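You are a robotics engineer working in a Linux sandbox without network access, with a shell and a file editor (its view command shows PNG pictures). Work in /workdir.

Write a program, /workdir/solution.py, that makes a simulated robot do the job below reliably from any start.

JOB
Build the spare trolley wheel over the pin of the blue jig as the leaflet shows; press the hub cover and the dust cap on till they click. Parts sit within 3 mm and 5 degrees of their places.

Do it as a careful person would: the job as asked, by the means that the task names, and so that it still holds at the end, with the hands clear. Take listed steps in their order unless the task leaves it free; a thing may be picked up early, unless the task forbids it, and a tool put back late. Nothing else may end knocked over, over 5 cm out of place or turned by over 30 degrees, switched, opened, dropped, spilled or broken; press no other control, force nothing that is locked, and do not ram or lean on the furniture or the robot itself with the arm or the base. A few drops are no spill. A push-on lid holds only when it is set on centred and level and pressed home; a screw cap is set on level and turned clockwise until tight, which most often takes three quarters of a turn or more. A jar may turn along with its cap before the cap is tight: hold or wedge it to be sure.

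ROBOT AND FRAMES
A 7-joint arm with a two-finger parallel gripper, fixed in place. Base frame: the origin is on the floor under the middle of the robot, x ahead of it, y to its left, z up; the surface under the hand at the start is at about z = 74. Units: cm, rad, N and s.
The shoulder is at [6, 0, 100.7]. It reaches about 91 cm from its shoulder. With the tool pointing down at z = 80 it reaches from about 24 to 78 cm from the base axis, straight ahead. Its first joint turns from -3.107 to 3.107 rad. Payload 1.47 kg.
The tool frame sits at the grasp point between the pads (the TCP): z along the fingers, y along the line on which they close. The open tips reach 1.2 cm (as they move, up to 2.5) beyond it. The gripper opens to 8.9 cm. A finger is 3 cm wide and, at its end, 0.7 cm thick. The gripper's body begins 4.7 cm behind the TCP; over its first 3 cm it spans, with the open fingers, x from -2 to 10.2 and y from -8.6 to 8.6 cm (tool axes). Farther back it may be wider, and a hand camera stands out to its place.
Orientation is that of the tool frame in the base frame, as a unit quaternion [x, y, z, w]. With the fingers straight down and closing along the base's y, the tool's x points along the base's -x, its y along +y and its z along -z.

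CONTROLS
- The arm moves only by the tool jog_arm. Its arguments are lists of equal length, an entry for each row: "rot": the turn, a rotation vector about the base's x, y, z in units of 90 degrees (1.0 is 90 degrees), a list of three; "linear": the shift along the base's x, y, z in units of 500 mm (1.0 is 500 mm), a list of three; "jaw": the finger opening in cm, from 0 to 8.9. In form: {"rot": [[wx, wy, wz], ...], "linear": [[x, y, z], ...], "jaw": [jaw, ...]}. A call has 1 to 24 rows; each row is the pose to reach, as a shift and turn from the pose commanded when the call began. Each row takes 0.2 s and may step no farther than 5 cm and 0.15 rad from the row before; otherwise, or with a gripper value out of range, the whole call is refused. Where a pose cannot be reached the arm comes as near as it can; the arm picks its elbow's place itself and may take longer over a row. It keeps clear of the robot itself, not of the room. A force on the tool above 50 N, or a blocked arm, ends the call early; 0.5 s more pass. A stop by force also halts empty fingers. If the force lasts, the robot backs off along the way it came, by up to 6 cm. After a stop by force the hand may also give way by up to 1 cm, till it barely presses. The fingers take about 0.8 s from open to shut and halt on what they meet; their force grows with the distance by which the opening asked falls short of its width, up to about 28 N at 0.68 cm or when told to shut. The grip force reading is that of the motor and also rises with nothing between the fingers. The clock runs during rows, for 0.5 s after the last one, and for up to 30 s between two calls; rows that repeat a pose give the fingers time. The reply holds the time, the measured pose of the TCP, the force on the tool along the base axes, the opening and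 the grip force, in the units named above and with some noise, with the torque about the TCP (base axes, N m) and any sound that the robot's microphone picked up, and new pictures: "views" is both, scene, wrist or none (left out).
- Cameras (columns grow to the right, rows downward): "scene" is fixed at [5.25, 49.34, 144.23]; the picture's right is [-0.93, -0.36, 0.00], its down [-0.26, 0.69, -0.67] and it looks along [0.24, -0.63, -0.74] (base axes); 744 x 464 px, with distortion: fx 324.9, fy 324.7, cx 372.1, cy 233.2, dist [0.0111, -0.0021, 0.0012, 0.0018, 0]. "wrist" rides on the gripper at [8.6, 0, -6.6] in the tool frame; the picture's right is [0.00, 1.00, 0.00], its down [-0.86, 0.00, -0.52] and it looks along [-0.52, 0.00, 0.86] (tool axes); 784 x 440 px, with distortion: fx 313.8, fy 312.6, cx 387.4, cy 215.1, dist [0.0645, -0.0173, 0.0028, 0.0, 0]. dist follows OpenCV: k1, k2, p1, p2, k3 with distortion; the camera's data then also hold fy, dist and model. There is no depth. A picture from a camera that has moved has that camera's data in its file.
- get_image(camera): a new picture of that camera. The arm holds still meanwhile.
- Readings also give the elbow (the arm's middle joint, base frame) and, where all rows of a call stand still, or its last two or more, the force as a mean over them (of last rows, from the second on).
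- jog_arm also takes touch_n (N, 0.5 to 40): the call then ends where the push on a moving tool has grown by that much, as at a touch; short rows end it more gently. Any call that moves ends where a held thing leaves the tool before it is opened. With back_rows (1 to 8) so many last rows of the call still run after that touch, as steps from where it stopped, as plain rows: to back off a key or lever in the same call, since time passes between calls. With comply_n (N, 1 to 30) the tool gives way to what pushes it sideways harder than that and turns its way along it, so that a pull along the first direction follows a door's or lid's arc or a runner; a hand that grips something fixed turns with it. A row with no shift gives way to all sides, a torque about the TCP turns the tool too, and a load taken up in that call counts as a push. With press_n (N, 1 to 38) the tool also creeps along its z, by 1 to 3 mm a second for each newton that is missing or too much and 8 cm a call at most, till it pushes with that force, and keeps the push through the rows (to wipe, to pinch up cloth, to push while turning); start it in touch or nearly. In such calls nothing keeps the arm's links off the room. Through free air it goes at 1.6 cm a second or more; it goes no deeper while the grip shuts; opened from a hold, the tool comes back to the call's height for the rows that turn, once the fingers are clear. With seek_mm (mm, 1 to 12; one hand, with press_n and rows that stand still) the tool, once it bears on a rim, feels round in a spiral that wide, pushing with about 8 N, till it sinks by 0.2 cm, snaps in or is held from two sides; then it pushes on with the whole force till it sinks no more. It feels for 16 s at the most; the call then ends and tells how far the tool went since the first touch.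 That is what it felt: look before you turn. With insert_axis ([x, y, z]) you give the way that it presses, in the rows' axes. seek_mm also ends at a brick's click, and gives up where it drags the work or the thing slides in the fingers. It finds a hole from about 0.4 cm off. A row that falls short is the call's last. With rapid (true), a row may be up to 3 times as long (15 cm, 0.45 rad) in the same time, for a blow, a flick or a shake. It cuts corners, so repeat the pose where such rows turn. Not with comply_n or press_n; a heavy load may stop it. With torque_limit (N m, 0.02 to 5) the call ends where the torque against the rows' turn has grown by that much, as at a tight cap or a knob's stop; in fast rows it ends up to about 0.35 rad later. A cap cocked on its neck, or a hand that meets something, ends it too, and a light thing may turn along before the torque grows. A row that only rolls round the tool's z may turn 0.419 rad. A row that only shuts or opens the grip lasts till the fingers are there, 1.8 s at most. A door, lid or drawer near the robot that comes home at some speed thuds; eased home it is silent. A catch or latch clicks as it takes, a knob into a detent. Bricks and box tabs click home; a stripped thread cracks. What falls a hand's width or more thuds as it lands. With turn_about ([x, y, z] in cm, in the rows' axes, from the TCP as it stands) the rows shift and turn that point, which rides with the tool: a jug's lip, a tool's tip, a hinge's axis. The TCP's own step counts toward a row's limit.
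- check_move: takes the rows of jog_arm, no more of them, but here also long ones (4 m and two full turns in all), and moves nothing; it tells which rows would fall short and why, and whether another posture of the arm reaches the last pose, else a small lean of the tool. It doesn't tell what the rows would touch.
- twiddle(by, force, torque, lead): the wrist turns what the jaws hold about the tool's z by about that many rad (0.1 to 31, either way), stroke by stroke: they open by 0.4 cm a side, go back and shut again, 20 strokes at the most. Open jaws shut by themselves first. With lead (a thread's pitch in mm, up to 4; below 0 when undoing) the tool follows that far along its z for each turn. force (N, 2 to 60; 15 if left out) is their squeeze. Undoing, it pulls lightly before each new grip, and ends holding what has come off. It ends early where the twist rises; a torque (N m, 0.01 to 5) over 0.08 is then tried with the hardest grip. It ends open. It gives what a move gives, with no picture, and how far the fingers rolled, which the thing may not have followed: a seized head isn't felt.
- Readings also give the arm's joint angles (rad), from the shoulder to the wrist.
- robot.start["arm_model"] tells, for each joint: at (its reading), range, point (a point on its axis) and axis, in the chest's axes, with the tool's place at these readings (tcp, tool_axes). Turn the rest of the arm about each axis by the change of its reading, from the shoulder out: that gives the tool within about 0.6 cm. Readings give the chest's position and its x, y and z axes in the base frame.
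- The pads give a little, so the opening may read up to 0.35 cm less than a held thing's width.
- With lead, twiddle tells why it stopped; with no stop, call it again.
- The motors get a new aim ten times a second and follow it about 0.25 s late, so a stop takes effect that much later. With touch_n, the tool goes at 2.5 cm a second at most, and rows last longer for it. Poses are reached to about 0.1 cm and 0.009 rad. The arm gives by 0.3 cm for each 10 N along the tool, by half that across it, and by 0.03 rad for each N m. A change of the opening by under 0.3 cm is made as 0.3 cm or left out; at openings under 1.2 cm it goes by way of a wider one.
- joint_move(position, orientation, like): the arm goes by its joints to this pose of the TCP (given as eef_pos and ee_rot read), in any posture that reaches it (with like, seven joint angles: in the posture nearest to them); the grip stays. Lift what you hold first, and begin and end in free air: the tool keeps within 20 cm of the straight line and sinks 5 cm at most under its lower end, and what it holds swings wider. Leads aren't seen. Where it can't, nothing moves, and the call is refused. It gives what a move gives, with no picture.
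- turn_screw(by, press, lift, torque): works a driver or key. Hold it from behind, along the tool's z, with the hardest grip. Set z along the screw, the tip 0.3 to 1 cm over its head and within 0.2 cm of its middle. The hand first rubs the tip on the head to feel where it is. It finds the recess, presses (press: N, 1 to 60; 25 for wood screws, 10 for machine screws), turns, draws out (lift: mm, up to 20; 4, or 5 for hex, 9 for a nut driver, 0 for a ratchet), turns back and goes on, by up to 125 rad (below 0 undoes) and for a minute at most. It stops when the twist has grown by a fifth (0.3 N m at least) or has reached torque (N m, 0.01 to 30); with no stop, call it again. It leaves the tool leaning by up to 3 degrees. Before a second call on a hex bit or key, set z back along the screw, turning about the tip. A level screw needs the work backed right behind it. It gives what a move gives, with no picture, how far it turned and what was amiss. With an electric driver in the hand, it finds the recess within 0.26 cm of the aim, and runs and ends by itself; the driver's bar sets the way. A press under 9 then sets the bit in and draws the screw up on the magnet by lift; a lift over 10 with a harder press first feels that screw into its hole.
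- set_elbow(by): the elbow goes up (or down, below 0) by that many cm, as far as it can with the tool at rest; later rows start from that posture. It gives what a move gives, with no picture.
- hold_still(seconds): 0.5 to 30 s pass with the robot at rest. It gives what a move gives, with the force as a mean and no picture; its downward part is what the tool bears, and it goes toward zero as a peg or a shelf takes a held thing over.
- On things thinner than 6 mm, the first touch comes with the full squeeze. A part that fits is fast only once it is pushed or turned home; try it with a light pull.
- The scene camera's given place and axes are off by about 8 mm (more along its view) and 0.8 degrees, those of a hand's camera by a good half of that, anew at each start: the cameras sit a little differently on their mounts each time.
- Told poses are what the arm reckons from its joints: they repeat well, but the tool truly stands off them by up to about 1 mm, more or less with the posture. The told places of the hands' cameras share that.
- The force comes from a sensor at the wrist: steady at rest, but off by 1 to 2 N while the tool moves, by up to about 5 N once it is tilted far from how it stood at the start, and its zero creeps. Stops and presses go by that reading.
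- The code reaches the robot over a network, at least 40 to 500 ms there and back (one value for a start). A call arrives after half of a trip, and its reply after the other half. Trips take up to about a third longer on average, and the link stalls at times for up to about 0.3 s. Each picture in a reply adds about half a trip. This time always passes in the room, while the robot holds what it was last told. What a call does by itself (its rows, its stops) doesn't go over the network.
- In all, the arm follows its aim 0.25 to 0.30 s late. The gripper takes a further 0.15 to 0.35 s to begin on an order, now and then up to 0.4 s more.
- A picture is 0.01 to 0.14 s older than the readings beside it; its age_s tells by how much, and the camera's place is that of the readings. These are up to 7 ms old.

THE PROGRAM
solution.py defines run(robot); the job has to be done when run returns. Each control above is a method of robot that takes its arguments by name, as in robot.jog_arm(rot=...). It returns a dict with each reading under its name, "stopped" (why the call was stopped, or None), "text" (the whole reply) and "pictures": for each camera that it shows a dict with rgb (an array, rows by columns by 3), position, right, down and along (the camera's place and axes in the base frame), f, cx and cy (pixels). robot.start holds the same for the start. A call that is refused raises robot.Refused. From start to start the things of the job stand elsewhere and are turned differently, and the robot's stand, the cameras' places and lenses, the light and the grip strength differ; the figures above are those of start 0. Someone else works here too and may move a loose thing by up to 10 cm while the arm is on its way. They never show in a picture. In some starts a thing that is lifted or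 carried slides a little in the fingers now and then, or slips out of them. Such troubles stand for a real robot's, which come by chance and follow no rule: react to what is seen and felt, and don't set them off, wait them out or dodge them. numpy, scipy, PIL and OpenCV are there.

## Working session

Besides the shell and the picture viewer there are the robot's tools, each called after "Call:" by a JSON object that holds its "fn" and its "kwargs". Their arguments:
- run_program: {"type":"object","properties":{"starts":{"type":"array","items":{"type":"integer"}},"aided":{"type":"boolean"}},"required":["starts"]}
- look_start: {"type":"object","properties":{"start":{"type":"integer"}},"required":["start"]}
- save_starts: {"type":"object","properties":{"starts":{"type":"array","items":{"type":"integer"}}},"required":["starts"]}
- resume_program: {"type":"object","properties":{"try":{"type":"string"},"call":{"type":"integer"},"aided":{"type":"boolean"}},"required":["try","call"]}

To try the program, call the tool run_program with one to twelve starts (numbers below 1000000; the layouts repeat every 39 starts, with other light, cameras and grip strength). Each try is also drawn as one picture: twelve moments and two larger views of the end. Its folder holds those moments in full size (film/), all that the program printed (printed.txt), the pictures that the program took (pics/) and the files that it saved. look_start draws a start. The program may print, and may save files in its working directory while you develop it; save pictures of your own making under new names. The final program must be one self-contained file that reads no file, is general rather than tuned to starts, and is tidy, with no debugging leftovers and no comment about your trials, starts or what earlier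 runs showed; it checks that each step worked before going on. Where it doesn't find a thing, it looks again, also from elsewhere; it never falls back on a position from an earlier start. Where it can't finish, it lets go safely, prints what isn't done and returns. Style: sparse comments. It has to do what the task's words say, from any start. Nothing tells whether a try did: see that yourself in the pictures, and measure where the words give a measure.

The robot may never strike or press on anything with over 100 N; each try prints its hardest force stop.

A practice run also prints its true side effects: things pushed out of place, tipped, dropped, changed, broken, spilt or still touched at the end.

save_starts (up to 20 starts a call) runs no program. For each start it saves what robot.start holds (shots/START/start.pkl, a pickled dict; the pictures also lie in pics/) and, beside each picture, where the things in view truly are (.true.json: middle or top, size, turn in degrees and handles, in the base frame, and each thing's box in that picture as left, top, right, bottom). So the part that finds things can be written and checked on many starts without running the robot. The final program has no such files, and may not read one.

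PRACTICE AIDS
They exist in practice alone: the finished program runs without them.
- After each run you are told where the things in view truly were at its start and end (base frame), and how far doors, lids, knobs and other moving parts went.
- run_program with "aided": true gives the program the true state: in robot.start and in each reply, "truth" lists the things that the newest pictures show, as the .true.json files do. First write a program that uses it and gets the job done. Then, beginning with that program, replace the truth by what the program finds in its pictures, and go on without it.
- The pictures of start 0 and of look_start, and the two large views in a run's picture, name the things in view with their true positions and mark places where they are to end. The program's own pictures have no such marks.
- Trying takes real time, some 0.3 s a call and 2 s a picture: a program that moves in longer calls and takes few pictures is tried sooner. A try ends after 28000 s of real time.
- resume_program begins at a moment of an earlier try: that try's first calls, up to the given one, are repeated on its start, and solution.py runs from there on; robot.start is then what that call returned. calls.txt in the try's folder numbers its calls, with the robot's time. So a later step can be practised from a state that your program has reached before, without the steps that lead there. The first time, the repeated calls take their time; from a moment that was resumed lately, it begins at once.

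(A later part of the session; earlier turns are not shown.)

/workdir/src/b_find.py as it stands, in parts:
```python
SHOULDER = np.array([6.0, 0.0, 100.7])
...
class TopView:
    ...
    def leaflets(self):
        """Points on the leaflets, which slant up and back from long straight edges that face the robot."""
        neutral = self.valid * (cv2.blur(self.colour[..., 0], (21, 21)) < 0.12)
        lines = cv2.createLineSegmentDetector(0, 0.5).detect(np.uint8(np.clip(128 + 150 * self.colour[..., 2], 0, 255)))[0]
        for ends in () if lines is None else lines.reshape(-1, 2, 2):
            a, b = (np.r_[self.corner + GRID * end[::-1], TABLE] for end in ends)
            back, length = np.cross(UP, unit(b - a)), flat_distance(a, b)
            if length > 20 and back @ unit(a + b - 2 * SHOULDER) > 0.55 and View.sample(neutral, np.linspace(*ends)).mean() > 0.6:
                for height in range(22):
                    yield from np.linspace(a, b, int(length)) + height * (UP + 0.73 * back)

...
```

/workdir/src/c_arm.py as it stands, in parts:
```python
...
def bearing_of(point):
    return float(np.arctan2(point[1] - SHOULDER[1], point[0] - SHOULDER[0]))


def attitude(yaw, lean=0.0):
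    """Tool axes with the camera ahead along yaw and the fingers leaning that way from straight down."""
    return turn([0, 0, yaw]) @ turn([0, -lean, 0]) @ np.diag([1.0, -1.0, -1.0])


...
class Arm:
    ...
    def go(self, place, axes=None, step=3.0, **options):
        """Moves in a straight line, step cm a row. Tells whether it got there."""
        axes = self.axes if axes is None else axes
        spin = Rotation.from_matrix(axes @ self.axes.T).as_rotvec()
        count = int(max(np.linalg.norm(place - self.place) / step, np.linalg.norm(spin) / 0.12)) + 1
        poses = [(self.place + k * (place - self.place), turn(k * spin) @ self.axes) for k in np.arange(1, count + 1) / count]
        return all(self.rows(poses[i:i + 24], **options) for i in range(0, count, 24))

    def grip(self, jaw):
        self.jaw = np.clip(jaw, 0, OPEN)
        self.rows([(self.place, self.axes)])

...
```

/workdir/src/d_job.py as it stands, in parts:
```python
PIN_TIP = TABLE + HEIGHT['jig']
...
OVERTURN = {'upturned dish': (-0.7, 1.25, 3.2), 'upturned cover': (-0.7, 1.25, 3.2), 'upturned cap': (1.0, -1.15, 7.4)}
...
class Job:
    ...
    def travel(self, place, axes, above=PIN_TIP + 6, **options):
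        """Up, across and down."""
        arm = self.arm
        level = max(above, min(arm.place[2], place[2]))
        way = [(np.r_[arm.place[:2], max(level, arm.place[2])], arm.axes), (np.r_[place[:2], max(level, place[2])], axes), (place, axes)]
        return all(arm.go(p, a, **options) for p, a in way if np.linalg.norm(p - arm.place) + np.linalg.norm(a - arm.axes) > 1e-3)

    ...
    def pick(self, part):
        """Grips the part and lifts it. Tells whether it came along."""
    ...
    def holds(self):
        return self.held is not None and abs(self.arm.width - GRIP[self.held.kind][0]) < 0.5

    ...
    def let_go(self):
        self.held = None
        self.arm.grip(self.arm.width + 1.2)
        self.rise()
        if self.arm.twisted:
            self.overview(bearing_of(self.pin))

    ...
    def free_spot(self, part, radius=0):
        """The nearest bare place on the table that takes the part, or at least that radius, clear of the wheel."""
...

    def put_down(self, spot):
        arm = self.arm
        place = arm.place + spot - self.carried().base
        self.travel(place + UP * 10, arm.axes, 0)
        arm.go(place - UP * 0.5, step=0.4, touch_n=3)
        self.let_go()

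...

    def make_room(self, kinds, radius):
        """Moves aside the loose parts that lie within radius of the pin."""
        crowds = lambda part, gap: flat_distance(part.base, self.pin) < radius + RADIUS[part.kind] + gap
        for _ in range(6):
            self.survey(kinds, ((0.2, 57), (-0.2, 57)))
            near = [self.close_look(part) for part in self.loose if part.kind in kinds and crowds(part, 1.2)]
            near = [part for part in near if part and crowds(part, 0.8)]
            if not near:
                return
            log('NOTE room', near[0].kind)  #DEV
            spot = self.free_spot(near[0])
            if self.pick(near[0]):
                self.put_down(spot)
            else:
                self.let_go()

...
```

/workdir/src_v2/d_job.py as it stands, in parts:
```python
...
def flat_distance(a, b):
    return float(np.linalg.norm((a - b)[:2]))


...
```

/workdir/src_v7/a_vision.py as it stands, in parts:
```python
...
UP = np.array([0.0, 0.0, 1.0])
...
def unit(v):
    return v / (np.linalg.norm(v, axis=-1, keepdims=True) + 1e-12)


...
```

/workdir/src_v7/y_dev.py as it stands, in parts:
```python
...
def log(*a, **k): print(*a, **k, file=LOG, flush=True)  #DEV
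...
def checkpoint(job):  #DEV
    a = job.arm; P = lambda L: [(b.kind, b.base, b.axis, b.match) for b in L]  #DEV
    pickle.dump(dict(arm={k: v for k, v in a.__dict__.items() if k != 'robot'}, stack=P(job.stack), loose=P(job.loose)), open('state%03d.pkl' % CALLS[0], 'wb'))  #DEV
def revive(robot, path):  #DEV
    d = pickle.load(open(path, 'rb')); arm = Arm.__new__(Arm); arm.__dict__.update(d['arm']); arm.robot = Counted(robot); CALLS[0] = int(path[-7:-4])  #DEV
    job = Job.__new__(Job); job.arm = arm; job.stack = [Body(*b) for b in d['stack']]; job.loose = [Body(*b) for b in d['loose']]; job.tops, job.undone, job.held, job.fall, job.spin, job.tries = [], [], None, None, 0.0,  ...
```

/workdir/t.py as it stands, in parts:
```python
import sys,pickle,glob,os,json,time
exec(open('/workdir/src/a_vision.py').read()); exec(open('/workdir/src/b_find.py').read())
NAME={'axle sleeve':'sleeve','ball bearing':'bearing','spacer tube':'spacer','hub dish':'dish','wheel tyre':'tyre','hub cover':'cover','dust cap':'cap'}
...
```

```bash
cd /workdir && python - <<'E'
p='/workdir/src/b_find.py'; s=open(p).read()
s=s.replace('''            back, length = np.cross(UP, unit(b - a)), flat_distance(a, b)
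''','''            way, length = unit(b - a), flat_distance(a, b)
            back = np.cross(UP, way)
''').replace('np.linspace(a, b, int(length)) + height','np.linspace(a - way / 2, b + way / 2, int(length)) + height')
open(p,'w').write(s)
p='/workdir/src/d_job.py'; s=open(p).read()
a=s.index('    def put_down'); b=s.index('    def make_room')
s=s[:a]+'''    def put_down(self, spot, axes=None):
        arm = self.arm
        axes = arm.axes if axes is None else axes
        place = spot - axes @ self.held.base
        self.travel(place + UP * 10, axes, 0)
        for touch in (3, 6):
            if self.holds() and arm.place[2] > place[2] + 1:
                arm.go(place - UP * 0.5, axes, step=0.4, touch_n=touch)
        self.let_go()

    def turn_over(self, part):
        """Grips an upturned part leaning one way, and sets it on its edge leaning the other way, so that it tips over."""
        arm, (first, last, height) = self.arm, OVERTURN[part.kind]
        self.fall = spot = self.free_spot(part, 7)
        if not self.pick(part):
            self.fall = part.middle
            return self.let_go()
        gripped, lean = arm.axes, np.arctan2(self.held.axis[0], -self.held.axis[2])
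        log('NOTE flip', round(lean, 2), spot)  #DEV
        if abs(lean - first) > 0.15:
            return self.put_down(spot)
        across = np.copysign(np.pi / 2 - 0.25 * np.sign(last), np.cross(spot - SHOULDER, gripped[:, 0])[2])
        axes = attitude(bearing_of(spot) + across, last)
        place = spot + UP * height - axes[:, 2] * [2.5, 2.5, 0]
        self.travel(place + UP * 10, axes, PIN_TIP + 9)
        arm.go(place, axes, step=0.5, touch_n=3)
        if arm.place[2] > place[2] + 2.5:
            return self.put_down(spot, gripped)
        arm.grip(arm.width + 1.0)
        arm.go(arm.place - 10 * axes[:, 2], step=0.7, touch_n=10)
        self.let_go()

'''+s[b:]
open(p,'w').write(s)
p='/workdir/src/y_dev.py'; s=open(p).read()
s=s.replace("loose=P(job.loose))","loose=P(job.loose), leaflets=job.leaflets)").replace("job.tops, job.undone,","job.leaflets = d.get('leaflets', np.zeros((0, 3))); job.tops, job.undone,")
open(p,'w').write(s)
E
OMP_NUM_THREADS=1 python e32.py | grep '>'; grep -A12 'NOTE flip' runs/03[1-5]*/log.txt | cut -c1-210 | head -90; ./build.sh
```

```text
5 3124 [1.0, 0.81] bearing 0.05/0.0 c-0.1 > 0.05/1.4 c1.1 (0.8s)
6 2552 [1.0, 0.81] spacer 0.35/0.0 c0.0 > 0.35/0.4 c0.4 (0.8s)
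13 3542 [1.0, 0.79] bearing 0.00/0.0 c0.3 > 0.05/-0.2 c1.3 (0.8s)
15 2596 [1.0] bearing 0.00/-0.0 c6.4 > 0.00/0.6 c5.8 (0.7s)
16 2618 [1.0, 0.88] cap 0.15/-0.0 c-0.5 > 0.00/1.6 c0.3 (0.9s)
26 2926 [1.0] bearing 0.00/0.0 c0.7 > 0.00/-0.2 c1.2 (0.8s) | bearing 0.45/0.0 c-0.1 > 0.50/-0.6 c0.5 (0.7s)
27 2574 [1.0, 0.84] cap 0.00/0.0 c0.3 > 0.00/0.6 c1.5 (0.7s)
35 2552 [1.0] bearing 0.00/-0.0 c0.1 > 0.05/-0.2 c1.2 (0.8s) | bearing 0.10/0.0 c0.2 > 0.10/-1.6 c2.5 (0.7s)
runs/031_start206/log.txt:NOTE flip 1.01 [64.92 -5.46 74.  ]
runs/031_start206/log.txt-    182 325.2 [56.17 20.02 90.04] F [1.  0.9 1.3] w 3.94 Q [ 1.28  0.56 -0.65  1.85 -0.74  1.14  2.15] [14.49, 17.29, 123.4]
runs/031_start206/log.txt-    183 329.8 [64.73 -3.86 89.98] F [ 1.9 -2.2 -2. ] w 3.94 Q [-0.29  0.92 -0.24  1.17  1.1   1.84  0.85] [30.88, -8.71, 114.4]
runs/031_start206/log.txt-    184 330.7 [64.73 -3.82 89.33] F [ 2.1 -1.9 -2.1] w 3.94 Q [-0.29  0.93 -0.24  1.18  1.1   1.84  0.84] [31.09, -8.71, 114.2]
runs/031_start206/log.txt-    185 334.5 [64.73 -3.76 81.35] F [ 1.5 -2.2 -1.9] w 3.94 Q [-0.27  1.07 -0.26  1.14  1.12  1.78  0.74] [32.8, -8.93, 110.18]
runs/031_start206/log.txt-    186 335.7 [64.73 -3.75 81.36] F [ 1.47 -2.16 -1.48] w 4.91 Q [-0.27  1.07 -0.26  1.14  1.12  1.78  0.74] [32.8, -8.93, 110.18]
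runs/031_start206/log.txt-    187 339.6 [ 65.39 -11.73  81.33] F [ 1.6 -2.3 -1. ] w 4.91 Q [-0.46  1.33 -0.23  0.67  1.09  1.95  0.87] [32.12, -14.31, 102.69]
runs/031_start206/log.txt-    188 340.8 [ 65.4  -11.82  81.32] F [ 1.63 -1.88 -1.02] w 6.12 Q [-0.46  1.33 -0.23  0.66  1.09  1.95  0.88] [32.01, -14.27, 102.61]
runs/031_start206/log.txt-    189 342.3 [ 65.4  -11.81  85.94] F [ 1.9 -2.2 -1.7] w 6.12 Q [-0.46  1.23 -0.22  0.72  1.09  1.98  0.91] [31.79, -14.11, 105.5]
runs/031_start206/log.txt-STEP dish 2
runs/031_start206/log.txt-    190 343.6 [ 65.41 -11.78  86.97] F [ 1.9 -2.3 -1.3] w 8.89 Q [-0.46  1.22 -0.22  0.72  1.09  1.99  0.92] [31.7, -14.1, 106.08]
runs/031_start206/log.txt-    191 347.9 [59.02 -3.37 92.02] F [ 0.2 -0.3  0.8] w 8.89
runs/031_start206/log.txt-  picture 4
--
runs/031_start206/log.txt:NOTE flip 1.0 [46.24 19.1  74.  ]
runs/031_start206/log.txt-    208 411.2 [58.81  9.4  90.03] F [0.9 1.1 1.5] w 3.98 Q [ 1.28  0.65 -0.9   1.89 -0.58  1.06  2.05] [15.81, 18.29, 122.01]
runs/031_start206/log.txt-    209 415.8 [45.18 20.42 90.08] F [ 2.2 -1.6 -2.6] w 3.98 Q [ 0.46  0.51 -0.5   1.9   1.01  1.78  0.54] [23.5, 5.8, 124.1]
runs/031_start206/log.txt-    210 416.6 [45.18 20.42 89.42] F [ 2.  -1.6 -2. ] w 3.98 Q [ 0.46  0.52 -0.5   1.9   1.01  1.77  0.53] [23.7, 5.91, 123.9]
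runs/031_start206/log.txt-    211 420.4 [45.14 20.47 81.36] F [ 1.8 -1.8 -2.1] w 3.98 Q [ 0.42  0.69 -0.44  1.88  1.06  1.7   0.41] [27.29, 7.1, 120.31]
runs/031_start206/log.txt-    212 421.7 [45.15 20.48 81.39] F [ 1.8  -1.78 -1.62] w 4.95 Q [ 0.42  0.69 -0.44  1.88  1.06  1.7   0.41] [27.29, 7.1, 120.31]
runs/031_start206/log.txt-    213 425.5 [49.78 13.83 81.4 ] F [ 1.5 -1.3 -1.7] w 4.95 Q [ 0.28  0.83 -0.48  1.64  1.01  1.84  0.4 ] [30.49, 4.59, 117.09]
runs/031_start206/log.txt-    214 426.7 [49.78 13.88 81.41] F [ 1.69 -1.67 -1.6 ] w 6.16 Q [ 0.28  0.83 -0.48  1.64  1.01  1.84  0.4 ] [30.39, 4.6, 117.07]
runs/031_start206/log.txt-    215 428.2 [49.71 13.88 86.  ] F [ 1.7 -1.9 -0.9] w 6.16 Q [ 0.29  0.73 -0.49  1.66  0.98  1.88  0.46] [28.7, 4.2, 119.39]
runs/031_start206/log.txt-STEP dish 3
runs/031_start206/log.txt-    216 429.6 [49.74 13.88 87.03] F [ 1.7 -2.1 -1.7] w 8.85 Q [ 0.29  0.71 -0.49  1.66  0.98  1.89  0.47] [28.39, 4.11, 119.89]
runs/031_start206/log.txt-    217 433.8 [40.14 17.53 92.02] F [ 0.9 -0.8  0.5] w 8.85
runs/031_start206/log.txt-  picture 10
--
runs/031_start206/log.txt:NOTE flip 1.0 [48.2 19.1 74. ]
runs/031_start206/log.txt-    234 499.7 [38.17 28.63 89.97] F [ 1.5 -1.6 -2.2] w 3.82 Q [ 0.81  0.23 -0.56  2.21  1.05  1.42 -2.46] [15.51, 6.11, 128.2]
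runs/031_start206/log.txt-    235 504.3 [48.54 17.46 90.02] F [1.2 1.  1.9] w 3.82 Q [ 1.3   0.57 -0.57  1.86 -0.67  1.48 -0.79] [13.89, 18.1, 123.01]
runs/031_start206/log.txt-    236 505.1 [48.5  17.37 89.33] F [1.4 1.3 1.7] w 3.82 Q [ 1.3   0.58 -0.56  1.87 -0.67  1.46 -0.78] [14.01, 18.31, 122.79]
runs/031_start206/log.txt-    237 509.0 [48.54 17.4  81.28] F [1.  1.6 1.8] w 3.82 Q [ 1.26  0.75 -0.53  1.85 -0.61  1.33 -0.7 ] [15.59, 21.39, 118.99]
runs/031_start206/log.txt-    238 510.2 [48.54 17.4  81.29] F [0.96 1.52 2.16] w 4.84 Q [ 1.26  0.75 -0.53  1.85 -0.61  1.33 -0.7 ] [15.59, 21.39, 118.99]
runs/031_start206/log.txt-    239 514.0 [46.46 25.23 81.35] F [1.3 1.  2.4] w 4.84 Q [ 1.29  0.86 -0.45  1.62 -0.53  1.51 -0.72] [15.22, 23.71, 116.2]
runs/031_start206/log.txt-    240 515.2 [46.46 25.16 81.34] F [1.29 0.7  2.51] w 6.04 Q [ 1.29  0.86 -0.45  1.62 -0.53  1.51 -0.71] [15.21, 23.58, 116.3]
runs/031_start206/log.txt-    241 516.7 [46.5  25.14 85.96] F [1.2 0.8 2.3] w 6.04 Q [ 1.31  0.77 -0.47  1.63 -0.56  1.57 -0.76] [14.51, 22.19, 118.58]
--
runs/032_start206/log.txt:NOTE flip -0.7 [64.92 -5.46 74.  ]
runs/032_start206/log.txt-    182 324.6 [56.88 18.44 89.9 ] F [ 1.  -0.8 -2.1] w 3.94
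runs/032_start206/log.txt-    183 328.8 [64.91 -5.43 90.07] F [1.1 1.4 2. ] w 3.94 Q [ 0.95  0.95 -0.91  1.63 -0.6   1.13  2.06] [24.3, 18.4, 115.21]
runs/032_start206/log.txt-    184 329.7 [64.93 -5.49 87.22] F [1.3 1.2 1.9] w 3.94 Q [ 0.93  0.99 -0.88  1.62 -0.58  1.11  2.1 ] [25.1, 18.71, 113.93]
runs/032_start206/log.txt-    185 334.5 [64.89 -5.54 78.15] F [1.1 0.9 1.9] w 3.94 stopped in row 21: the force on the tool changed by as much as was asked; the commanded pose now lies on the row's line, as far
runs/032_start206/log.txt-  picture 4
runs/032_start206/log.txt-   T ('TRUE', ([65.1, -9.5, 79.1], 63, -42.0))
runs/032_start206/log.txt-    187 335.9 [64.91 -5.52 78.16] F [1.1  1.   2.14] w 4.91 Q [ 0.86  1.17 -0.81  1.55 -0.53  1.05  2.19] [27.3, 19.12, 108.7]
runs/032_start206/log.txt-  picture 5
runs/032_start206/log.txt-   T ('TRUE', ([65.2, -10.5, 78.2], 43, -55.0))
runs/032_start206/log.txt-    189 340.7 [64.12  3.96 81.33] F [1.4 1.3 2.1] w 4.91 Q [ 0.96  1.15 -0.77  1.42 -0.48  1.28  2.15] [25.18, 21.09, 109.31]
runs/032_start206/log.txt-    190 341.9 [64.13  3.98 81.35] F [1.3  1.26 2.24] w 6.12 Q [ 0.96  1.15 -0.77  1.42 -0.48  1.28  2.15] [25.18, 21.09, 109.31]
runs/032_start206/log.txt-    191 343.4 [64.14  3.87 86.06] F [1.5 1.4 2. ] w 6.12 Q [ 0.99  1.06 -0.81  1.46 -0.5   1.3   2.11] [24.11, 20.8, 111.9]
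--
runs/033_start205/log.txt:NOTE flip -0.7 [43.32 23.94 74.  ]
runs/033_start205/log.txt-    263 492.8 [47.85  8.64 89.94] F [ 0.6  0.3 -0.9] w 0.47
runs/033_start205/log.txt-    264 497.6 [43.24 24.   89.95] F [-1.2 -0.8 -0.8] w 0.47 Q [ 0.62  0.4   0.51  2.13 -1.22  1.67  2.59] [17.29, 11.2, 125.8]
runs/033_start205/log.txt-    265 498.4 [43.26 23.97 87.24] F [-1.1 -1.2 -0.3] w 0.47 Q [ 0.63  0.47  0.49  2.13 -1.24  1.65  2.65] [18.49, 12.3, 124.8]
runs/033_start205/log.txt-    266 503.3 [43.29 23.96 78.08] F [-0.8 -1.  -0.3] w 0.47 stopped in row 21: the force on the tool changed by as much as was asked; the commanded pose now lies on the row's line, as 
runs/033_start205/log.txt-  picture 7
runs/033_start205/log.txt-   T ('TRUE', ([41.9, 19.0, 78.6], 68, 53.0))
runs/033_start205/log.txt-    268 505.1 [43.29 23.97 78.08] F [-0.95 -0.91 -0.22] w 1.48 Q [ 0.69  0.71  0.42  2.05 -1.31  1.62  2.8 ] [22.3, 16.09, 119.71]
runs/033_start205/log.txt-  picture 8
runs/033_start205/log.txt-   T ('TRUE', ([40.9, 19.7, 78.0], 46, 49.0))
runs/033_start205/log.txt-    270 509.8 [36.79 30.97 81.22] F [-1.  -0.9 -0.1] w 1.48 Q [ 0.84  0.73  0.49  1.91 -1.16  1.78  2.78] [19.5, 18.91, 119.41]
runs/033_start205/log.txt-    271 511.0 [36.84 30.94 81.21] F [-0.95 -1.   -0.14] w 2.68 Q [ 0.84  0.73  0.49  1.92 -1.16  1.78  2.78] [19.5, 18.91, 119.41]
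runs/033_start205/log.txt-    272 512.4 [36.89 30.89 86.08] F [-1.3 -1.2  0. ] w 2.68 Q [ 0.83  0.61  0.51  1.95 -1.13  1.8   2.7 ] [18.01, 16.91, 122.11]
--
runs/035_start239/log.txt:NOTE flip 1.0 [66.08 19.84 74.  ]
runs/035_start239/log.txt-    271 530.7 [65.63 -9.27 89.95] F [ 0.5 -0.1 -0.5] w 5.07 Q [-0.8   0.85  0.51  1.32  0.58  1.41 -2.06] [25.29, -16.32, 116.5]
runs/035_start239/log.txt-    272 536.0 [65.56 22.25 91.39] F [ 0.6 -0.1  0.2] w 5.07 Q [ 0.78  1.4  -0.48  0.35 -0.58  1.93 -1.25] [28.8, 19.21, 101.31]
runs/035_start239/log.txt-    273 537.1 [65.55 22.16 91.34] F [ 0.  -0.3  0.4] w 5.07 out of reach, approached as far as the arm can: row 1 (row 1: the arm is stretched; short by 0.5 cm and 0.017 rad) Q [ 0.79 
runs/035_start239/log.txt-    274 538.5 [65.55 22.15 91.35] F [ 0.03 -0.28  0.43] w 6.12 heard: thud Q [ 0.79  1.37 -0.49  0.39 -0.58  1.92 -1.24] [28.61, 19.28, 101.89]
runs/035_start239/log.txt-    275 539.5 [65.47 22.35 91.48] F [ 0.  -0.3  0.2] w 6.12 out of reach, approached as far as the arm can: row 1 (row 1: the arm is stretched; short by 0.5 cm and 0.0 rad) Q [ 0.81  1
runs/035_start239/log.txt-    276 541.0 [65.48 22.33 91.47] F [ 0.03 -0.44  0.19] w 7.31 Q [ 0.81  1.36 -0.52  0.41 -0.54  1.9  -1.24] [28.4, 19.51, 102.2]
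runs/035_start239/log.txt-STEP cap 2
runs/035_start239/log.txt-    277 545.7 [59.87 19.54 91.98] F [ 0.4 -0.1  0. ] w 8.87
runs/035_start239/log.txt-  picture 54
runs/035_start239/log.txt-    279 547.7 [62.45  9.63 91.92] F [0.2 0.5 0.4] w 8.87
runs/035_start239/log.txt-  picture 55
runs/035_start239/log.txt-dropped upturned cap [70.19 11.02 74.03] ax [-0.6  2. ] m 0.66 [70.18 11.05 74.69] 2 
--
runs/035_start239/log.txt:NOTE flip 0.99 [67.06 18.86 74.  ]
runs/035_start239/log.txt-    288 591.0 [69.93 12.19 89.92] F [ 0.1 -0.3 -0.3] w 5.07 Q [ 0.89  1.17 -0.85  0.98 -0.24  1.45  1.85] [26.9, 19.49, 108.97]
runs/035_start239/log.txt-    289 595.8 [67.92 16.52 91.18] F [ 0.3  0.  -1. ] w 5.07 out of reach, approached as far as the arm can: row 19 (row 19: the arm is stretched; short by 0.3 cm and 0.122 rad) Q [-0.0
runs/035_start239/log.txt-    290 600.6 [68.04 16.77 81.37] F [ 0.5  0.1 -0.4] w 5.07 Q [-0.09  1.48  0.21  0.36  0.69  1.82  1.11] [35.61, -1.49, 98.39]
runs/035_start239/log.txt-    291 602.0 [68.04 16.77 81.39] F [ 0.53  0.13 -0.34] w 6.09 Q [-0.09  1.48  0.21  0.36  0.69  1.82  1.11] [35.61, -1.49, 98.39]
runs/035_start239/log.txt-    292 603.0 [68.08 16.67 81.44] F [ 0.2  0.2 -0.6] w 6.09 out of reach, approached as far as the arm can: row 1 (row 1: the arm is stretched; short by 0.5 cm and 0.0 rad) Q [-0.09  1
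runs/035_start239/log.txt-    293 604.4 [68.05 16.67 81.42] F [ 0.17  0.02 -0.57] w 7.28 Q [-0.1   1.47  0.25  0.37  0.65  1.81  1.12] [35.69, -1.6, 98.59]
runs/035_start239/log.txt-    294 606.1 [68.06 16.66 86.02] F [ 0.1 -0.1 -0.6] w 7.28 Q [-0.13  1.32  0.31  0.52  0.61  1.8   1.14] [35.6, -2.3, 102.98]
runs/035_start239/log.txt-STEP cap 3
runs/035_start239/log.txt-    295 607.7 [68.07 16.65 86.95] F [ 0.2  0.  -0.4] w 8.87 Q [-0.13  1.31  0.31  0.52  0.61  1.81  1.15] [35.61, -2.3, 103.31]
```

Call:
{"fn": "run_program", "kwargs": {"starts": [250,289,279,260,269,278,261,247,249,266], "aided": true}}

```text
start 250: the program ran to its end; ended at 98 s after 56 calls; force stops 0; side effects: none; picture: runs/037_start250/film.png
truly, at the start (base frame, cm): axle sleeve middle [68.6, 10.9, 77.7], turned -104.0 degrees; ball bearing middle [59.2, 2.0, 74.5], turned -139.0 degrees; spacer tube middle [52.7, 13.6, 75.3], turned 18.0 degrees; hub dish middle [67.9, 35.9, 75.5], turned -179.0 degrees; wheel tyre middle [53.8, 38.4, 75.2], turned -78.0 degrees; ball bearing middle [68.7, 23.5, 74.5], turned -58.0 degrees; hub cover middle [40.2, 15.6, 75.3], turned -117.0 degrees; dust cap middle [77.1, -0.2, 74.6], turned 108.0 degrees; cable carton middle [44.5, -5.8, 74.8], turned -93.0 degrees; ink carton middle [31.0, -5.6, 74.9], turned -86.0 degrees; peg block middle [68.6, 10.9, 75.3], turned -104.0 degrees
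truly, at the end (base frame, cm): axle sleeve middle [55.1, 25.1, 75.8], turned 61.0 degrees; ball bearing middle [59.2, 2.0, 74.5], turned -139.0 degrees; spacer tube middle [52.7, 13.6, 75.3], turned 18.0 degrees; hub dish middle [67.9, 35.9, 75.5], turned -179.0 degrees; wheel tyre middle [53.8, 38.4, 75.2], turned -78.0 degrees; ball bearing middle [68.7, 23.5, 74.5], turned -58.0 degrees; hub cover middle [40.2, 15.6, 75.3], turned -117.0 degrees; dust cap middle [77.1, -0.2, 74.6], turned 108.0 degrees; retaining ring middle [55.2, 58.0, 74.6], turned 90.0 degrees; thumb nut middle [62.2, 58.2, 74.8], turned 90.0 degrees; retaining ring middle [48.0, 58.3, 74.6], turned 90.0 degrees; thumb nut middle [69.0, 57.8, 74.8], turned 90.0 degrees; wheel leaflet middle [86.4, 26.0, 87.3], turned -90.0 degrees; retaining ring middle [54.8, 65.3, 74.6], turned 90.0 degrees; retaining ring middle [62.0, 65.4, 74.6], turned 90.0 degrees; steel ball middle [69.5, 65.3, 75.9], turned 90.0 degrees
truly, parts that move: flat brown box left lid wing turns from 90 (shut) to 0 (open) degrees: 0 at the start, 0 to 0 on the way, 0 at the end; flat brown box left back ear turns from 90 (shut) to 0 (open) degrees: 0 at the start, 0 to 0 on the way, 0 at the end; flat brown box left side turns from 90 (shut) to 0 (open) degrees: 0 at the start, 0 to 0 on the way, 0 at the end; flat brown box lid flap turns from 90 (shut) to 0 (open) degrees: 0 at the start, 0 to 0 on the way, 0 at the end; flat brown box lid turns from 90 (shut) to 0 (open) degrees: -0 at the start, -0 to -0 on the way, -0 at the end
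Not done: the sleeve was not found; the sleeve is not fitted; the bearing is not fitted; the spacer is not fitted; the dish is not fitted; the tyre is not fitted; the cover is not fitted; the bearing is not fitted; the cap is not fitted

start 289: the program ran to its end; ended at 445 s after 284 calls; force stops 0; side effects: none; picture: runs/037_start289/film.png
truly, at the start (base frame, cm): axle sleeve middle [68.6, 10.9, 77.7], turned -104.0 degrees; ball bearing middle [59.2, 2.0, 74.5], turned -139.0 degrees; spacer tube middle [52.6, 13.6, 75.3], turned 18.0 degrees; hub dish middle [67.9, 35.9, 75.5], turned -179.0 degrees; wheel tyre middle [53.8, 38.5, 75.2], turned -78.0 degrees; ball bearing middle [68.7, 23.5, 74.5], turned -58.0 degrees; hub cover middle [40.2, 15.6, 75.3], turned -117.0 degrees; dust cap middle [77.1, -0.2, 74.6], turned 108.0 degrees; cable carton middle [44.5, -5.8, 74.8], turned -93.0 degrees; ink carton middle [31.0, -5.6, 74.9], turned -86.0 degrees; flat brown box left side middle [37.8, -13.8, 74.1], turned to 0.0 degrees (shut 90.0, open 0.0); flat brown box left back ear middle [47.0, -13.8, 74.1], turned to 0.0 degrees (shut 90.0, open 0.0); flat brown box left front ear middle [28.6, -13.8, 74.1], turned to -0.0 degrees (shut 90.0, open 0.0); flat brown box left lid wing middle [56.0, -14.9, 74.1], turned to 0.0 degrees (shut 90.0, open 0.0)
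truly, at the end (base frame, cm): axle sleeve middle [55.4, 26.0, 77.7], turned -83.0 degrees; wheel tyre middle [55.4, 26.0, 77.1], turned -89.0 degrees; hub cover middle [55.4, 26.0, 78.5], turned -114.0 degrees; dust cap middle [55.4, 26.0, 79.6], turned 42.0 degrees; peg block middle [68.6, 10.9, 75.3], turned -104.0 degrees; wheel leaflet middle [86.4, 26.0, 87.3], turned -90.0 degrees; retaining ring middle [55.2, 58.0, 74.6], turned 90.0 degrees; thumb nut middle [62.2, 58.2, 74.8], turned 90.0 degrees; retaining ring middle [48.0, 58.3, 74.6], turned 90.0 degrees; cable carton middle [44.5, -5.8, 74.8], turned -93.0 degrees; thumb nut middle [69.0, 57.8, 74.8], turned 90.0 degrees
truly, parts that move: flat brown box left side turns from 90 (shut) to 0 (open) degrees: 0 at the start, 0 to 0 on the way, 0 at the end; flat brown box left back ear turns from 90 (shut) to 0 (open) degrees: 0 at the start, 0 to 0 on the way, 0 at the end; flat brown box left front ear turns from 90 (shut) to 0 (open) degrees: -0 at the start, -0 to -0 on the way, -0 at the end; flat brown box left lid wing turns from 90 (shut) to 0 (open) degrees: 0 at the start, 0 to 0 on the way, 0 at the end; flat brown box lid turns from 90 (shut) to 0 (open) degrees: -0 at the start, -0 to -0 on the way, -0 at the end; flat brown box lid flap turns from 90 (shut) to 0 (open) degrees: 0 at the start, 0 to 0 on the way, 0 at the end
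The wheel is built.

start 279: the program ran to its end; ended at 486 s after 289 calls; force stops 0; side effects: none; picture: runs/037_start279/film.png
truly, at the start (base frame, cm): axle sleeve middle [73.2, 7.1, 77.7], turned -103.0 degrees; ball bearing middle [72.5, 15.8, 74.5], turned 7.0 degrees; spacer tube middle [82.6, -8.2, 75.3], turned 43.0 degrees; hub dish middle [72.2, 27.5, 75.5], turned -87.0 degrees; wheel tyre middle [42.1, 26.4, 75.2], turned -158.0 degrees; ball bearing middle [56.5, 41.8, 74.5], turned -95.0 degrees; hub cover middle [45.3, 2.6, 75.3], turned 148.0 degrees; dust cap middle [58.5, 2.3, 74.6], turned -18.0 degrees; ink carton middle [36.0, -15.6, 74.9], turned -86.0 degrees; cable carton middle [49.5, -15.8, 74.8], turned -93.0 degrees; flat brown box left side middle [42.8, -23.8, 74.1], turned to 0.0 degrees (shut 90.0, open 0.0); flat brown box left front ear middle [33.6, -23.8, 74.1], turned to -0.0 degrees (shut 90.0, open 0.0); flat brown box left back ear middle [52.0, -23.8, 74.1], turned to 0.0 degrees (shut 90.0, open 0.0); flat brown box front wall middle [33.7, -36.0, 74.1], turned to -0.0 degrees (shut 90.0, open 0.0); flat brown box middle [42.8, -36.0, 74.1], turned -90.0 degrees; flat brown box left lid wing middle [61.0, -24.9, 74.1], turned to 0.0 degrees (shut 90.0, open 0.0)
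truly, at the end (base frame, cm): axle sleeve middle [60.5, 16.0, 77.8], turned -90.0 degrees; wheel tyre middle [60.4, 16.0, 77.1], turned -178.0 degrees; hub cover middle [60.4, 16.0, 78.5], turned 160.0 degrees; dust cap middle [60.4, 16.0, 79.6], turned -4.0 degrees; peg block middle [73.2, 7.1, 75.3], turned -103.0 degrees; wheel leaflet middle [91.4, 16.0, 87.3], turned -90.0 degrees; retaining ring middle [60.2, 48.0, 74.6], turned 90.0 degrees; thumb nut middle [67.2, 48.2, 74.8], turned 90.0 degrees; retaining ring middle [53.0, 48.3, 74.6], turned 90.0 degrees; cable carton middle [49.5, -15.8, 74.8], turned -93.0 degrees; thumb nut middle [74.0, 47.8, 74.8], turned 90.0 degrees
truly, parts that move: flat brown box left side turns from 90 (shut) to 0 (open) degrees: 0 at the start, 0 to 0 on the way, 0 at the end; flat brown box left front ear turns from 90 (shut) to 0 (open) degrees: -0 at the start, -0 to -0 on the way, -0 at the end; flat brown box left back ear turns from 90 (shut) to 0 (open) degrees: 0 at the start, 0 to 0 on the way, 0 at the end; flat brown box front wall turns from 90 (shut) to 0 (open) degrees: -0 at the start, -0 to -0 on the way, -0 at the end; flat brown box left lid wing turns from 90 (shut) to 0 (open) degrees: 0 at the start, 0 to 0 on the way, 0 at the end; flat brown box lid flap turns from 90 (shut) to 0 (open) degrees: 0 at the start, 0 to 0 on the way, 0 at the end; flat brown box lid turns from 90 (shut) to 0 (open) degrees: -0 at the start, -0 to -0 on the way, -0 at the end
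The wheel is built.

start 260: the program ran to its end; ended at 503 s after 289 calls; force stops 0; side effects: none; picture: runs/037_start260/film.png
truly, at the start (base frame, cm): axle sleeve middle [59.0, -3.1, 77.7], turned -97.0 degrees; ball bearing middle [68.9, 15.4, 74.5], turned -1.0 degrees; spacer tube middle [63.1, 12.4, 75.3], turned -137.0 degrees; hub dish middle [59.2, 30.3, 75.5], turned -86.0 degrees; wheel tyre middle [36.3, 25.1, 75.2], turned -142.0 degrees; ball bearing middle [76.5, 35.5, 74.5], turned -20.0 degrees; hub cover middle [46.6, 7.1, 75.3], turned -97.0 degrees; dust cap middle [59.9, -14.4, 74.6], turned -9.0 degrees; retaining ring middle [48.0, 43.3, 74.6], turned 90.0 degrees; retaining ring middle [55.2, 43.0, 74.6], turned 90.0 degrees; peg block middle [59.0, -3.1, 75.3], turned -97.0 degrees; thumb nut middle [62.2, 43.2, 74.8], turned 90.0 degrees; retaining ring middle [47.5, 50.5, 74.6], turned 90.0 degrees; retaining ring middle [54.8, 50.3, 74.6], turned 90.0 degrees
truly, at the end (base frame, cm): axle sleeve middle [55.5, 11.0, 77.7], turned -90.0 degrees; wheel tyre middle [55.4, 11.1, 77.1], turned -169.0 degrees; hub cover middle [55.4, 11.0, 78.5], turned -77.0 degrees; dust cap middle [55.4, 11.0, 79.6], turned 18.0 degrees; peg block middle [59.0, -3.1, 75.3], turned -97.0 degrees; wheel leaflet middle [85.1, 10.3, 87.3], turned -89.0 degrees; retaining ring middle [55.2, 43.0, 74.6], turned 90.0 degrees; thumb nut middle [62.2, 43.2, 74.8], turned 90.0 degrees; retaining ring middle [48.0, 43.3, 74.6], turned 90.0 degrees; cable carton middle [44.5, -20.8, 74.8], turned -93.0 degrees; thumb nut middle [69.0, 42.8, 74.8], turned 90.0 degrees
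truly, parts that move: flat brown box left back ear turns from 90 (shut) to 0 (open) degrees: 0 at the start, 0 to 0 on the way, 0 at the end; flat brown box left lid wing turns from 90 (shut) to 0 (open) degrees: 0 at the start, 0 to 0 on the way, 0 at the end; flat brown box left side turns from 90 (shut) to 0 (open) degrees: 0 at the start, 0 to 0 on the way, 0 at the end; flat brown box left front ear turns from 90 (shut) to 0 (open) degrees: -0 at the start, -0 to -0 on the way, -0 at the end; flat brown box lid turns from 90 (shut) to 0 (open) degrees: -0 at the start, -0 to -0 on the way, -0 at the end; flat brown box back wall turns from 90 (shut) to 0 (open) degrees: -0 at the start, -0 to -0 on the way, -0 at the end; flat brown box lid flap turns from 90 (shut) to 0 (open) degrees: 0 at the start, 0 to 0 on the way, 0 at the end
The wheel is built.

start 269: the program ran to its end; ended at 507 s after 275 calls; force stops 0; side effects: none; picture: runs/037_start269/film.png
truly, at the start (base frame, cm): axle sleeve middle [64.7, -0.6, 77.7], turned -92.0 degrees; ball bearing middle [69.8, 17.9, 74.5], turned 123.0 degrees; spacer tube middle [67.6, 8.7, 75.3], turned -75.0 degrees; hub dish middle [39.8, 38.9, 75.5], turned -176.0 degrees; wheel tyre middle [41.0, 19.0, 75.2], turned -53.0 degrees; ball bearing middle [73.7, -9.4, 74.5], turned -163.0 degrees; hub cover middle [47.8, -1.6, 75.3], turned 99.0 degrees; dust cap middle [53.8, -14.3, 74.6], turned -90.0 degrees; cable carton middle [44.5, -15.8, 74.8], turned -93.0 degrees; flat brown box left side middle [37.8, -23.8, 74.1], turned to 0.0 degrees (shut 90.0, open 0.0); ink carton middle [31.0, -15.6, 74.9], turned -86.0 degrees; flat brown box left back ear middle [47.0,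 -23.8, 74.1], turned to 0.0 degrees (shut 90.0, open 0.0); flat brown box left front ear middle [28.6, -23.8, 74.1], turned to -0.0 degrees (shut 90.0, open 0.0); flat brown box left lid wing middle [56.0, -24.9, 74.1], turned to 0.0 degrees (shut 90.0, open 0.0); flat brown box middle [37.8, -36.0, 74.1], turned -90.0 degrees; flat brown box back wall middle [47.0, -36.0, 74.1], turned to -0.0 degrees (shut 90.0, open 0.0)
truly, at the end (base frame, cm): axle sleeve middle [55.5, 16.0, 77.7], turned -68.0 degrees; wheel tyre middle [55.4, 16.1, 77.1], turned -64.0 degrees; ball bearing middle [55.4, 16.1, 79.3], turned -30.0 degrees; hub cover middle [55.4, 16.1, 78.5], turned 119.0 degrees; dust cap middle [55.4, 16.1, 79.6], turned -60.0 degrees; peg block middle [64.7, -0.6, 75.3], turned -92.0 degrees; wheel leaflet middle [85.2, 15.3, 87.3], turned -89.0 degrees; retaining ring middle [55.2, 48.0, 74.6], turned 90.0 degrees; thumb nut middle [62.2, 48.2, 74.8], turned 90.0 degrees; retaining ring middle [48.0, 48.3, 74.6], turned 90.0 degrees; cable carton middle [44.5, -15.8, 74.8], turned -93.0 degrees; thumb nut middle [69.0, 47.8, 74.8], turned 90.0 degrees
truly, parts that move: flat brown box left side turns from 90 (shut) to 0 (open) degrees: 0 at the start, 0 to 0 on the way, 0 at the end; flat brown box left back ear turns from 90 (shut) to 0 (open) degrees: 0 at the start, 0 to 0 on the way, 0 at the end; flat brown box left front ear turns from 90 (shut) to 0 (open) degrees: -0 at the start, -0 to -0 on the way, -0 at the end; flat brown box left lid wing turns from 90 (shut) to 0 (open) degrees: 0 at the start, 0 to 0 on the way, 0 at the end; flat brown box back wall turns from 90 (shut) to 0 (open) degrees: -0 at the start, -0 to -0 on the way,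 -0 at the end; flat brown box lid flap turns from 90 (shut) to 0 (open) degrees: 0 at the start, 0 to 0 on the way, 0 at the end; flat brown box lid turns from 90 (shut) to 0 (open) degrees: -0 at the start, -0 to -0 on the way, -0 at the end
The wheel is built.

start 278: the program ran to its end; ended at 510 s after 310 calls; force stops 0; side effects: none; picture: runs/037_start278/film.png
truly, at the start (base frame, cm): axle sleeve middle [71.7, -4.8, 77.7], turned -93.0 degrees; ball bearing middle [73.1, 9.4, 74.5], turned 54.0 degrees; spacer tube middle [46.3, -1.8, 75.3], turned -114.0 degrees; hub dish middle [61.8, 26.5, 75.5], turned -156.0 degrees; wheel tyre middle [35.3, 15.8, 75.2], turned 29.0 degrees; ball bearing middle [65.2, 10.7, 74.5], turned 125.0 degrees; hub cover middle [56.4, -7.5, 75.3], turned 105.0 degrees; dust cap middle [62.3, -19.1, 74.6], turned -143.0 degrees; retaining ring middle [48.0, 38.3, 74.6], turned 90.0 degrees; retaining ring middle [55.2, 38.0, 74.6], turned 90.0 degrees; retaining ring middle [47.5, 45.5, 74.6], turned 90.0 degrees; thumb nut middle [62.2, 38.2, 74.8], turned 90.0 degrees; retaining ring middle [54.8, 45.3, 74.6], turned 90.0 degrees; thumb nut middle [69.0, 37.8, 74.8], turned 90.0 degrees; retaining ring middle [62.0, 45.4, 74.6], turned 90.0 degrees
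truly, at the end (base frame, cm): axle sleeve middle [55.5, 6.0, 77.8], turned -28.0 degrees; ball bearing middle [55.4, 6.0, 79.4], turned -14.0 degrees; wheel tyre middle [55.3, 6.0, 77.1], turned 8.0 degrees; hub cover middle [55.4, 6.0, 78.5], turned 120.0 degrees; dust cap middle [55.4, 6.0, 79.6], turned -119.0 degrees; peg block middle [71.7, -4.8, 75.3], turned -93.0 degrees; wheel leaflet middle [86.9, 2.5, 87.3], turned -90.0 degrees; retaining ring middle [55.2, 38.0, 74.6], turned 90.0 degrees; thumb nut middle [62.2, 38.2, 74.8], turned 90.0 degrees; retaining ring middle [48.0, 38.3, 74.6], turned 90.0 degrees; cable carton middle [44.5, -25.8, 74.8], turned -93.0 degrees; thumb nut middle [69.0, 37.8, 74.8], turned 90.0 degrees
truly, parts that move: flat brown box left back ear turns from 90 (shut) to 0 (open) degrees: 0 at the start, 0 to 0 on the way, 0 at the end; flat brown box left lid wing turns from 90 (shut) to 0 (open) degrees: 0 at the start, 0 to 0 on the way, 0 at the end; flat brown box lid turns from 90 (shut) to 0 (open) degrees: -0 at the start, -0 to -0 on the way, -0 at the end; flat brown box left side turns from 90 (shut) to 0 (open) degrees: 0 at the start, 0 to 0 on the way, 0 at the end; flat brown box lid flap turns from 90 (shut) to 0 (open) degrees: 0 at the start, 0 to 0 on the way, 0 at the end; flat brown box left front ear turns from 90 (shut) to 0 (open) degrees: -0 at the start, -0 to -0 on the way, -0 at the end; flat brown box back wall turns from 90 (shut) to 0 (open) degrees: -0 at the start, -0 to -0 on the way, -0 at the end
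The wheel is built.

start 261: the program ran to its end; ended at 466 s after 279 calls; force stops 0; side effects: none; picture: runs/037_start261/film.png
truly, at the start (base frame, cm): axle sleeve middle [65.7, 10.4, 77.7], turned -56.0 degrees; ball bearing middle [58.1, 2.5, 74.5], turned -48.0 degrees; spacer tube middle [56.2, -6.4, 75.3], turned 20.0 degrees; hub dish middle [65.1, 26.9, 75.5], turned -51.0 degrees; wheel tyre middle [42.3, 29.3, 75.2], turned -165.0 degrees; ball bearing middle [70.2, 39.8, 74.5], turned -29.0 degrees; hub cover middle [44.5, 5.1, 75.3], turned 101.0 degrees; dust cap middle [70.1, -8.8, 74.6], turned 180.0 degrees; cable carton middle [44.5, -15.8, 74.8], turned -93.0 degrees; ink carton middle [31.0, -15.6, 74.9], turned -86.0 degrees; peg block middle [65.7, 10.4, 75.3], turned -56.0 degrees; flat brown box left back ear middle [47.0, -23.9, 74.1], turned to 0.0 degrees (shut 90.0, open 0.0); flat brown box left side middle [37.8, -23.8, 74.1], turned to 0.0 degrees (shut 90.0, open 0.0); flat brown box left lid wing middle [56.0, -24.9, 74.1], turned to 0.0 degrees (shut 90.0, open 0.0)
truly, at the end (base frame, cm): axle sleeve middle [55.5, 16.0, 77.7], turned -48.0 degrees; wheel tyre middle [55.5, 16.0, 77.1], turned 173.0 degrees; hub cover middle [55.5, 16.0, 78.5], turned 111.0 degrees; dust cap middle [55.5, 16.0, 79.6], turned 170.0 degrees; peg block middle [65.7, 10.4, 75.3], turned -56.0 degrees; wheel leaflet middle [85.7, 19.3, 87.3], turned -94.0 degrees; retaining ring middle [55.2, 48.0, 74.6], turned 90.0 degrees; thumb nut middle [62.2, 48.2, 74.8], turned 90.0 degrees; retaining ring middle [48.0, 48.3, 74.6], turned 90.0 degrees; cable carton middle [44.5, -15.8, 74.8], turned -93.0 degrees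; thumb nut middle [69.0, 47.8, 74.8], turned 90.0 degrees
truly, parts that move: flat brown box left back ear turns from 90 (shut) to 0 (open) degrees: 0 at the start, 0 to 0 on the way, 0 at the end; flat brown box left side turns from 90 (shut) to 0 (open) degrees: 0 at the start, 0 to 0 on the way, 0 at the end; flat brown box left lid wing turns from 90 (shut) to 0 (open) degrees: 0 at the start, 0 to 0 on the way, 0 at the end; flat brown box lid turns from 90 (shut) to 0 (open) degrees: -0 at the start, -0 to -0 on the way, -0 at the end; flat brown box back wall turns from 90 (shut) to 0 (open) degrees: -0 at the start, -0 to -0 on the way, -0 at the end; flat brown box left front ear turns from 90 (shut) to 0 (open) degrees: -0 at the start, -0 to -0 on the way, -0 at the end; flat brown box front wall turns from 90 (shut) to 0 (open) degrees: -0 at the start, -0 to -0 on the way, -0 at the end; flat brown box lid flap turns from 90 (shut) to 0 (open) degrees: 0 at the start, 0 to 0 on the way, 0 at the end
The wheel is built.

start 247: the program ran to its end; ended at 572 s after 367 calls; force stops 0; side effects: none; picture: runs/037_start247/film.png
truly, at the start (base frame, cm): axle sleeve middle [66.2, -9.5, 77.7], turned -59.0 degrees; ball bearing middle [38.6, 6.8, 74.5], turned 18.0 degrees; spacer tube middle [46.2, 4.4, 75.3], turned -35.0 degrees; hub dish middle [63.5, 26.6, 75.5], turned -120.0 degrees; wheel tyre middle [44.1, 25.1, 75.2], turned 116.0 degrees; ball bearing middle [70.2, 8.4, 74.5], turned 71.0 degrees; hub cover middle [51.6, -11.2, 75.3], turned -18.0 degrees; dust cap middle [63.2, 10.8, 74.6], turned -111.0 degrees; retaining ring middle [48.0, 38.3, 74.6], turned 90.0 degrees; retaining ring middle [55.2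, 38.0, 74.6], turned 90.0 degrees; retaining ring middle [47.5, 45.5, 74.6], turned 90.0 degrees; thumb nut middle [62.2, 38.2, 74.8], turned 90.0 degrees; retaining ring middle [54.8, 45.3, 74.6], turned 90.0 degrees
truly, at the end (base frame, cm): axle sleeve middle [55.5, 6.0, 77.7], turned -24.0 degrees; ball bearing middle [55.5, 5.9, 79.4], turned 21.0 degrees; wheel tyre middle [55.4, 5.9, 77.1], turned 87.0 degrees; hub cover middle [55.4, 5.9, 78.5], turned 1.0 degrees; dust cap middle [55.4, 5.9, 79.6], turned -116.0 degrees; peg block middle [66.2, -9.5, 75.3], turned -59.0 degrees; wheel leaflet middle [85.4, 2.1, 87.3], turned -92.0 degrees; retaining ring middle [55.2, 38.0, 74.6], turned 90.0 degrees; thumb nut middle [62.2, 38.2, 74.8], turned 90.0 degrees; retaining ring middle [48.0, 38.3, 74.6], turned 90.0 degrees; cable carton middle [44.5, -25.8, 74.8], turned -93.0 degrees; thumb nut middle [69.0, 37.8, 74.8], turned 90.0 degrees
truly, parts that move: flat brown box left back ear turns from 90 (shut) to 0 (open) degrees: 0 at the start, 0 to 0 on the way, 0 at the end; flat brown box left lid wing turns from 90 (shut) to 0 (open) degrees: 0 at the start, 0 to 0 on the way, 0 at the end; flat brown box left side turns from 90 (shut) to 0 (open) degrees: 0 at the start, 0 to 0 on the way, 0 at the end; flat brown box left front ear turns from 90 (shut) to 0 (open) degrees: -0 at the start, -0 to -0 on the way, -0 at the end; flat brown box lid flap turns from 90 (shut) to 0 (open) degrees: 0 at the start, 0 to 0 on the way, 0 at the end; flat brown box lid turns from 90 (shut) to 0 (open) degrees: -0 at the start, -0 to -0 on the way, -0 at the end
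The wheel is built.

start 249: the program ran to its end; ended at 495 s after 261 calls; force stops 0; side effects: none; picture: runs/037_start249/film.png
truly, at the start (base frame, cm): axle sleeve middle [66.7, 8.6, 77.7], turned -85.0 degrees; ball bearing middle [60.3, 16.0, 74.5], turned 144.0 degrees; spacer tube middle [70.1, 23.3, 75.3], turned 158.0 degrees; hub dish middle [57.2, 46.4, 75.5], turned 40.0 degrees; wheel tyre middle [39.0, 27.0, 75.2], turned -29.0 degrees; ball bearing middle [68.7, -3.0, 74.5], turned 165.0 degrees; hub cover middle [46.6, 9.5, 75.3], turned -163.0 degrees; dust cap middle [57.6, 0.5, 74.6], turned -96.0 degrees; cable carton middle [44.5, -5.8, 74.8], turned -93.0 degrees; flat brown box left lid wing middle [56.0, -14.9, 74.1], turned to 0.0 degrees (shut 90.0, open 0.0); flat brown box left back ear middle [47.0, -13.8, 74.1], turned to 0.0 degrees (shut 90.0, open 0.0); flat brown box left side middle [37.8, -13.8, 74.1], turned to 0.0 degrees (shut 90.0, open 0.0); flat brown box lid middle [55.7, -26.0, 74.1], turned to -0.0 degrees (shut 90.0, open 0.0); flat brown box back wall middle [47.0, -26.0, 74.1], turned to -0.0 degrees (shut 90.0, open 0.0); flat brown box lid flap middle [63.9, -26.0, 74.1], turned to 0.0 degrees (shut 90.0, open 0.0); ink carton middle [31.0, -5.6, 74.9], turned -86.0 degrees
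truly, at the end (base frame, cm): axle sleeve middle [55.5, 26.0, 77.7], turned -54.0 degrees; wheel tyre middle [55.4, 26.0, 77.1], turned -41.0 degrees; hub cover middle [55.4, 26.0, 78.5], turned -148.0 degrees; dust cap middle [55.4, 26.0, 79.6], turned -73.0 degrees; peg block middle [66.7, 8.6, 75.3], turned -85.0 degrees; wheel leaflet middle [86.3, 28.0, 87.3], turned -88.0 degrees; retaining ring middle [55.2, 58.0, 74.6], turned 90.0 degrees; thumb nut middle [62.2, 58.2, 74.8], turned 90.0 degrees; retaining ring middle [48.0, 58.3, 74.6], turned 90.0 degrees; cable carton middle [44.5, -5.8, 74.8], turned -93.0 degrees; thumb nut middle [69.0, 57.8, 74.8], turned 90.0 degrees
truly, parts that move: flat brown box left lid wing turns from 90 (shut) to 0 (open) degrees: 0 at the start, 0 to 0 on the way, 0 at the end; flat brown box left back ear turns from 90 (shut) to 0 (open) degrees: 0 at the start, 0 to 0 on the way, 0 at the end; flat brown box left side turns from 90 (shut) to 0 (open) degrees: 0 at the start, 0 to 0 on the way, 0 at the end; flat brown box lid turns from 90 (shut) to 0 (open) degrees: -0 at the start, -0 to -0 on the way, -0 at the end; flat brown box back wall turns from 90 (shut) to 0 (open) degrees: -0 at the start, -0 to -0 on the way, -0 at the end; flat brown box lid flap turns from 90 (shut) to 0 (open) degrees: 0 at the start, 0 to 0 on the way, 0 at the end; flat brown box left front ear turns from 90 (shut) to 0 (open) degrees: -0 at the start, -0 to -0 on the way, -0 at the end
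The wheel is built.

start 266: the program ran to its end; ended at 575 s after 316 calls; force stops 0; side effects: none; picture: runs/037_start266/film.png
truly, at the start (base frame, cm): axle sleeve middle [70.2, 8.0, 77.7], turned -66.0 degrees; ball bearing middle [69.1, -3.0, 74.5], turned -63.0 degrees; spacer tube middle [58.0, -11.7, 75.3], turned -174.0 degrees; hub dish middle [65.7, 24.7, 75.5], turned 146.0 degrees; wheel tyre middle [49.1, 37.2, 75.2], turned 12.0 degrees; ball bearing middle [50.9, -2.8, 74.5], turned -161.0 degrees; hub cover middle [39.0, 12.7, 75.3], turned -92.0 degrees; dust cap middle [62.2, 10.0, 74.6], turned 166.0 degrees; ink carton middle [31.0, -10.6, 74.9], turned -86.0 degrees; cable carton middle [44.5, -10.8, 74.8], turned -93.0 degrees; flat brown box left side middle [37.8, -18.8, 74.1], turned to 0.0 degrees (shut 90.0, open 0.0)
truly, at the end (base frame, cm): axle sleeve middle [55.5, 21.0, 77.8], turned -47.0 degrees; ball bearing middle [55.5, 20.9, 79.4], turned -36.0 degrees; wheel tyre middle [55.4, 20.9, 77.1], turned -6.0 degrees; hub cover middle [55.4, 20.9, 78.5], turned -90.0 degrees; dust cap middle [55.4, 20.9, 79.6], turned -172.0 degrees; peg block middle [70.2, 8.0, 75.3], turned -66.0 degrees; wheel leaflet middle [86.8, 17.7, 87.3], turned -89.0 degrees; retaining ring middle [55.2, 53.0, 74.6], turned 90.0 degrees; thumb nut middle [62.2, 53.2, 74.8], turned 90.0 degrees; retaining ring middle [48.0, 53.3, 74.6], turned 90.0 degrees; cable carton middle [44.5, -10.8, 74.8], turned -93.0 degrees; thumb nut middle [69.0, 52.8, 74.8], turned 90.0 degrees
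truly, parts that move: flat brown box left side turns from 90 (shut) to 0 (open) degrees: 0 at the start, 0 to 0 on the way, 0 at the end; flat brown box left back ear turns from 90 (shut) to 0 (open) degrees: 0 at the start, 0 to 0 on the way, 0 at the end; flat brown box left lid wing turns from 90 (shut) to 0 (open) degrees: 0 at the start, 0 to 0 on the way, 0 at the end; flat brown box lid turns from 90 (shut) to 0 (open) degrees: -0 at the start, -0 to -0 on the way, -0 at the end; flat brown box lid flap turns from 90 (shut) to 0 (open) degrees: 0 at the start, 0 to 0 on the way, 0 at the end; flat brown box back wall turns from 90 (shut) to 0 (open) degrees: -0 at the start, -0 to -0 on the way, -0 at the end; flat brown box left front ear turns from 90 (shut) to 0 (open) degrees: -0 at the start, -0 to -0 on the way, -0 at the end
The wheel is built.
```

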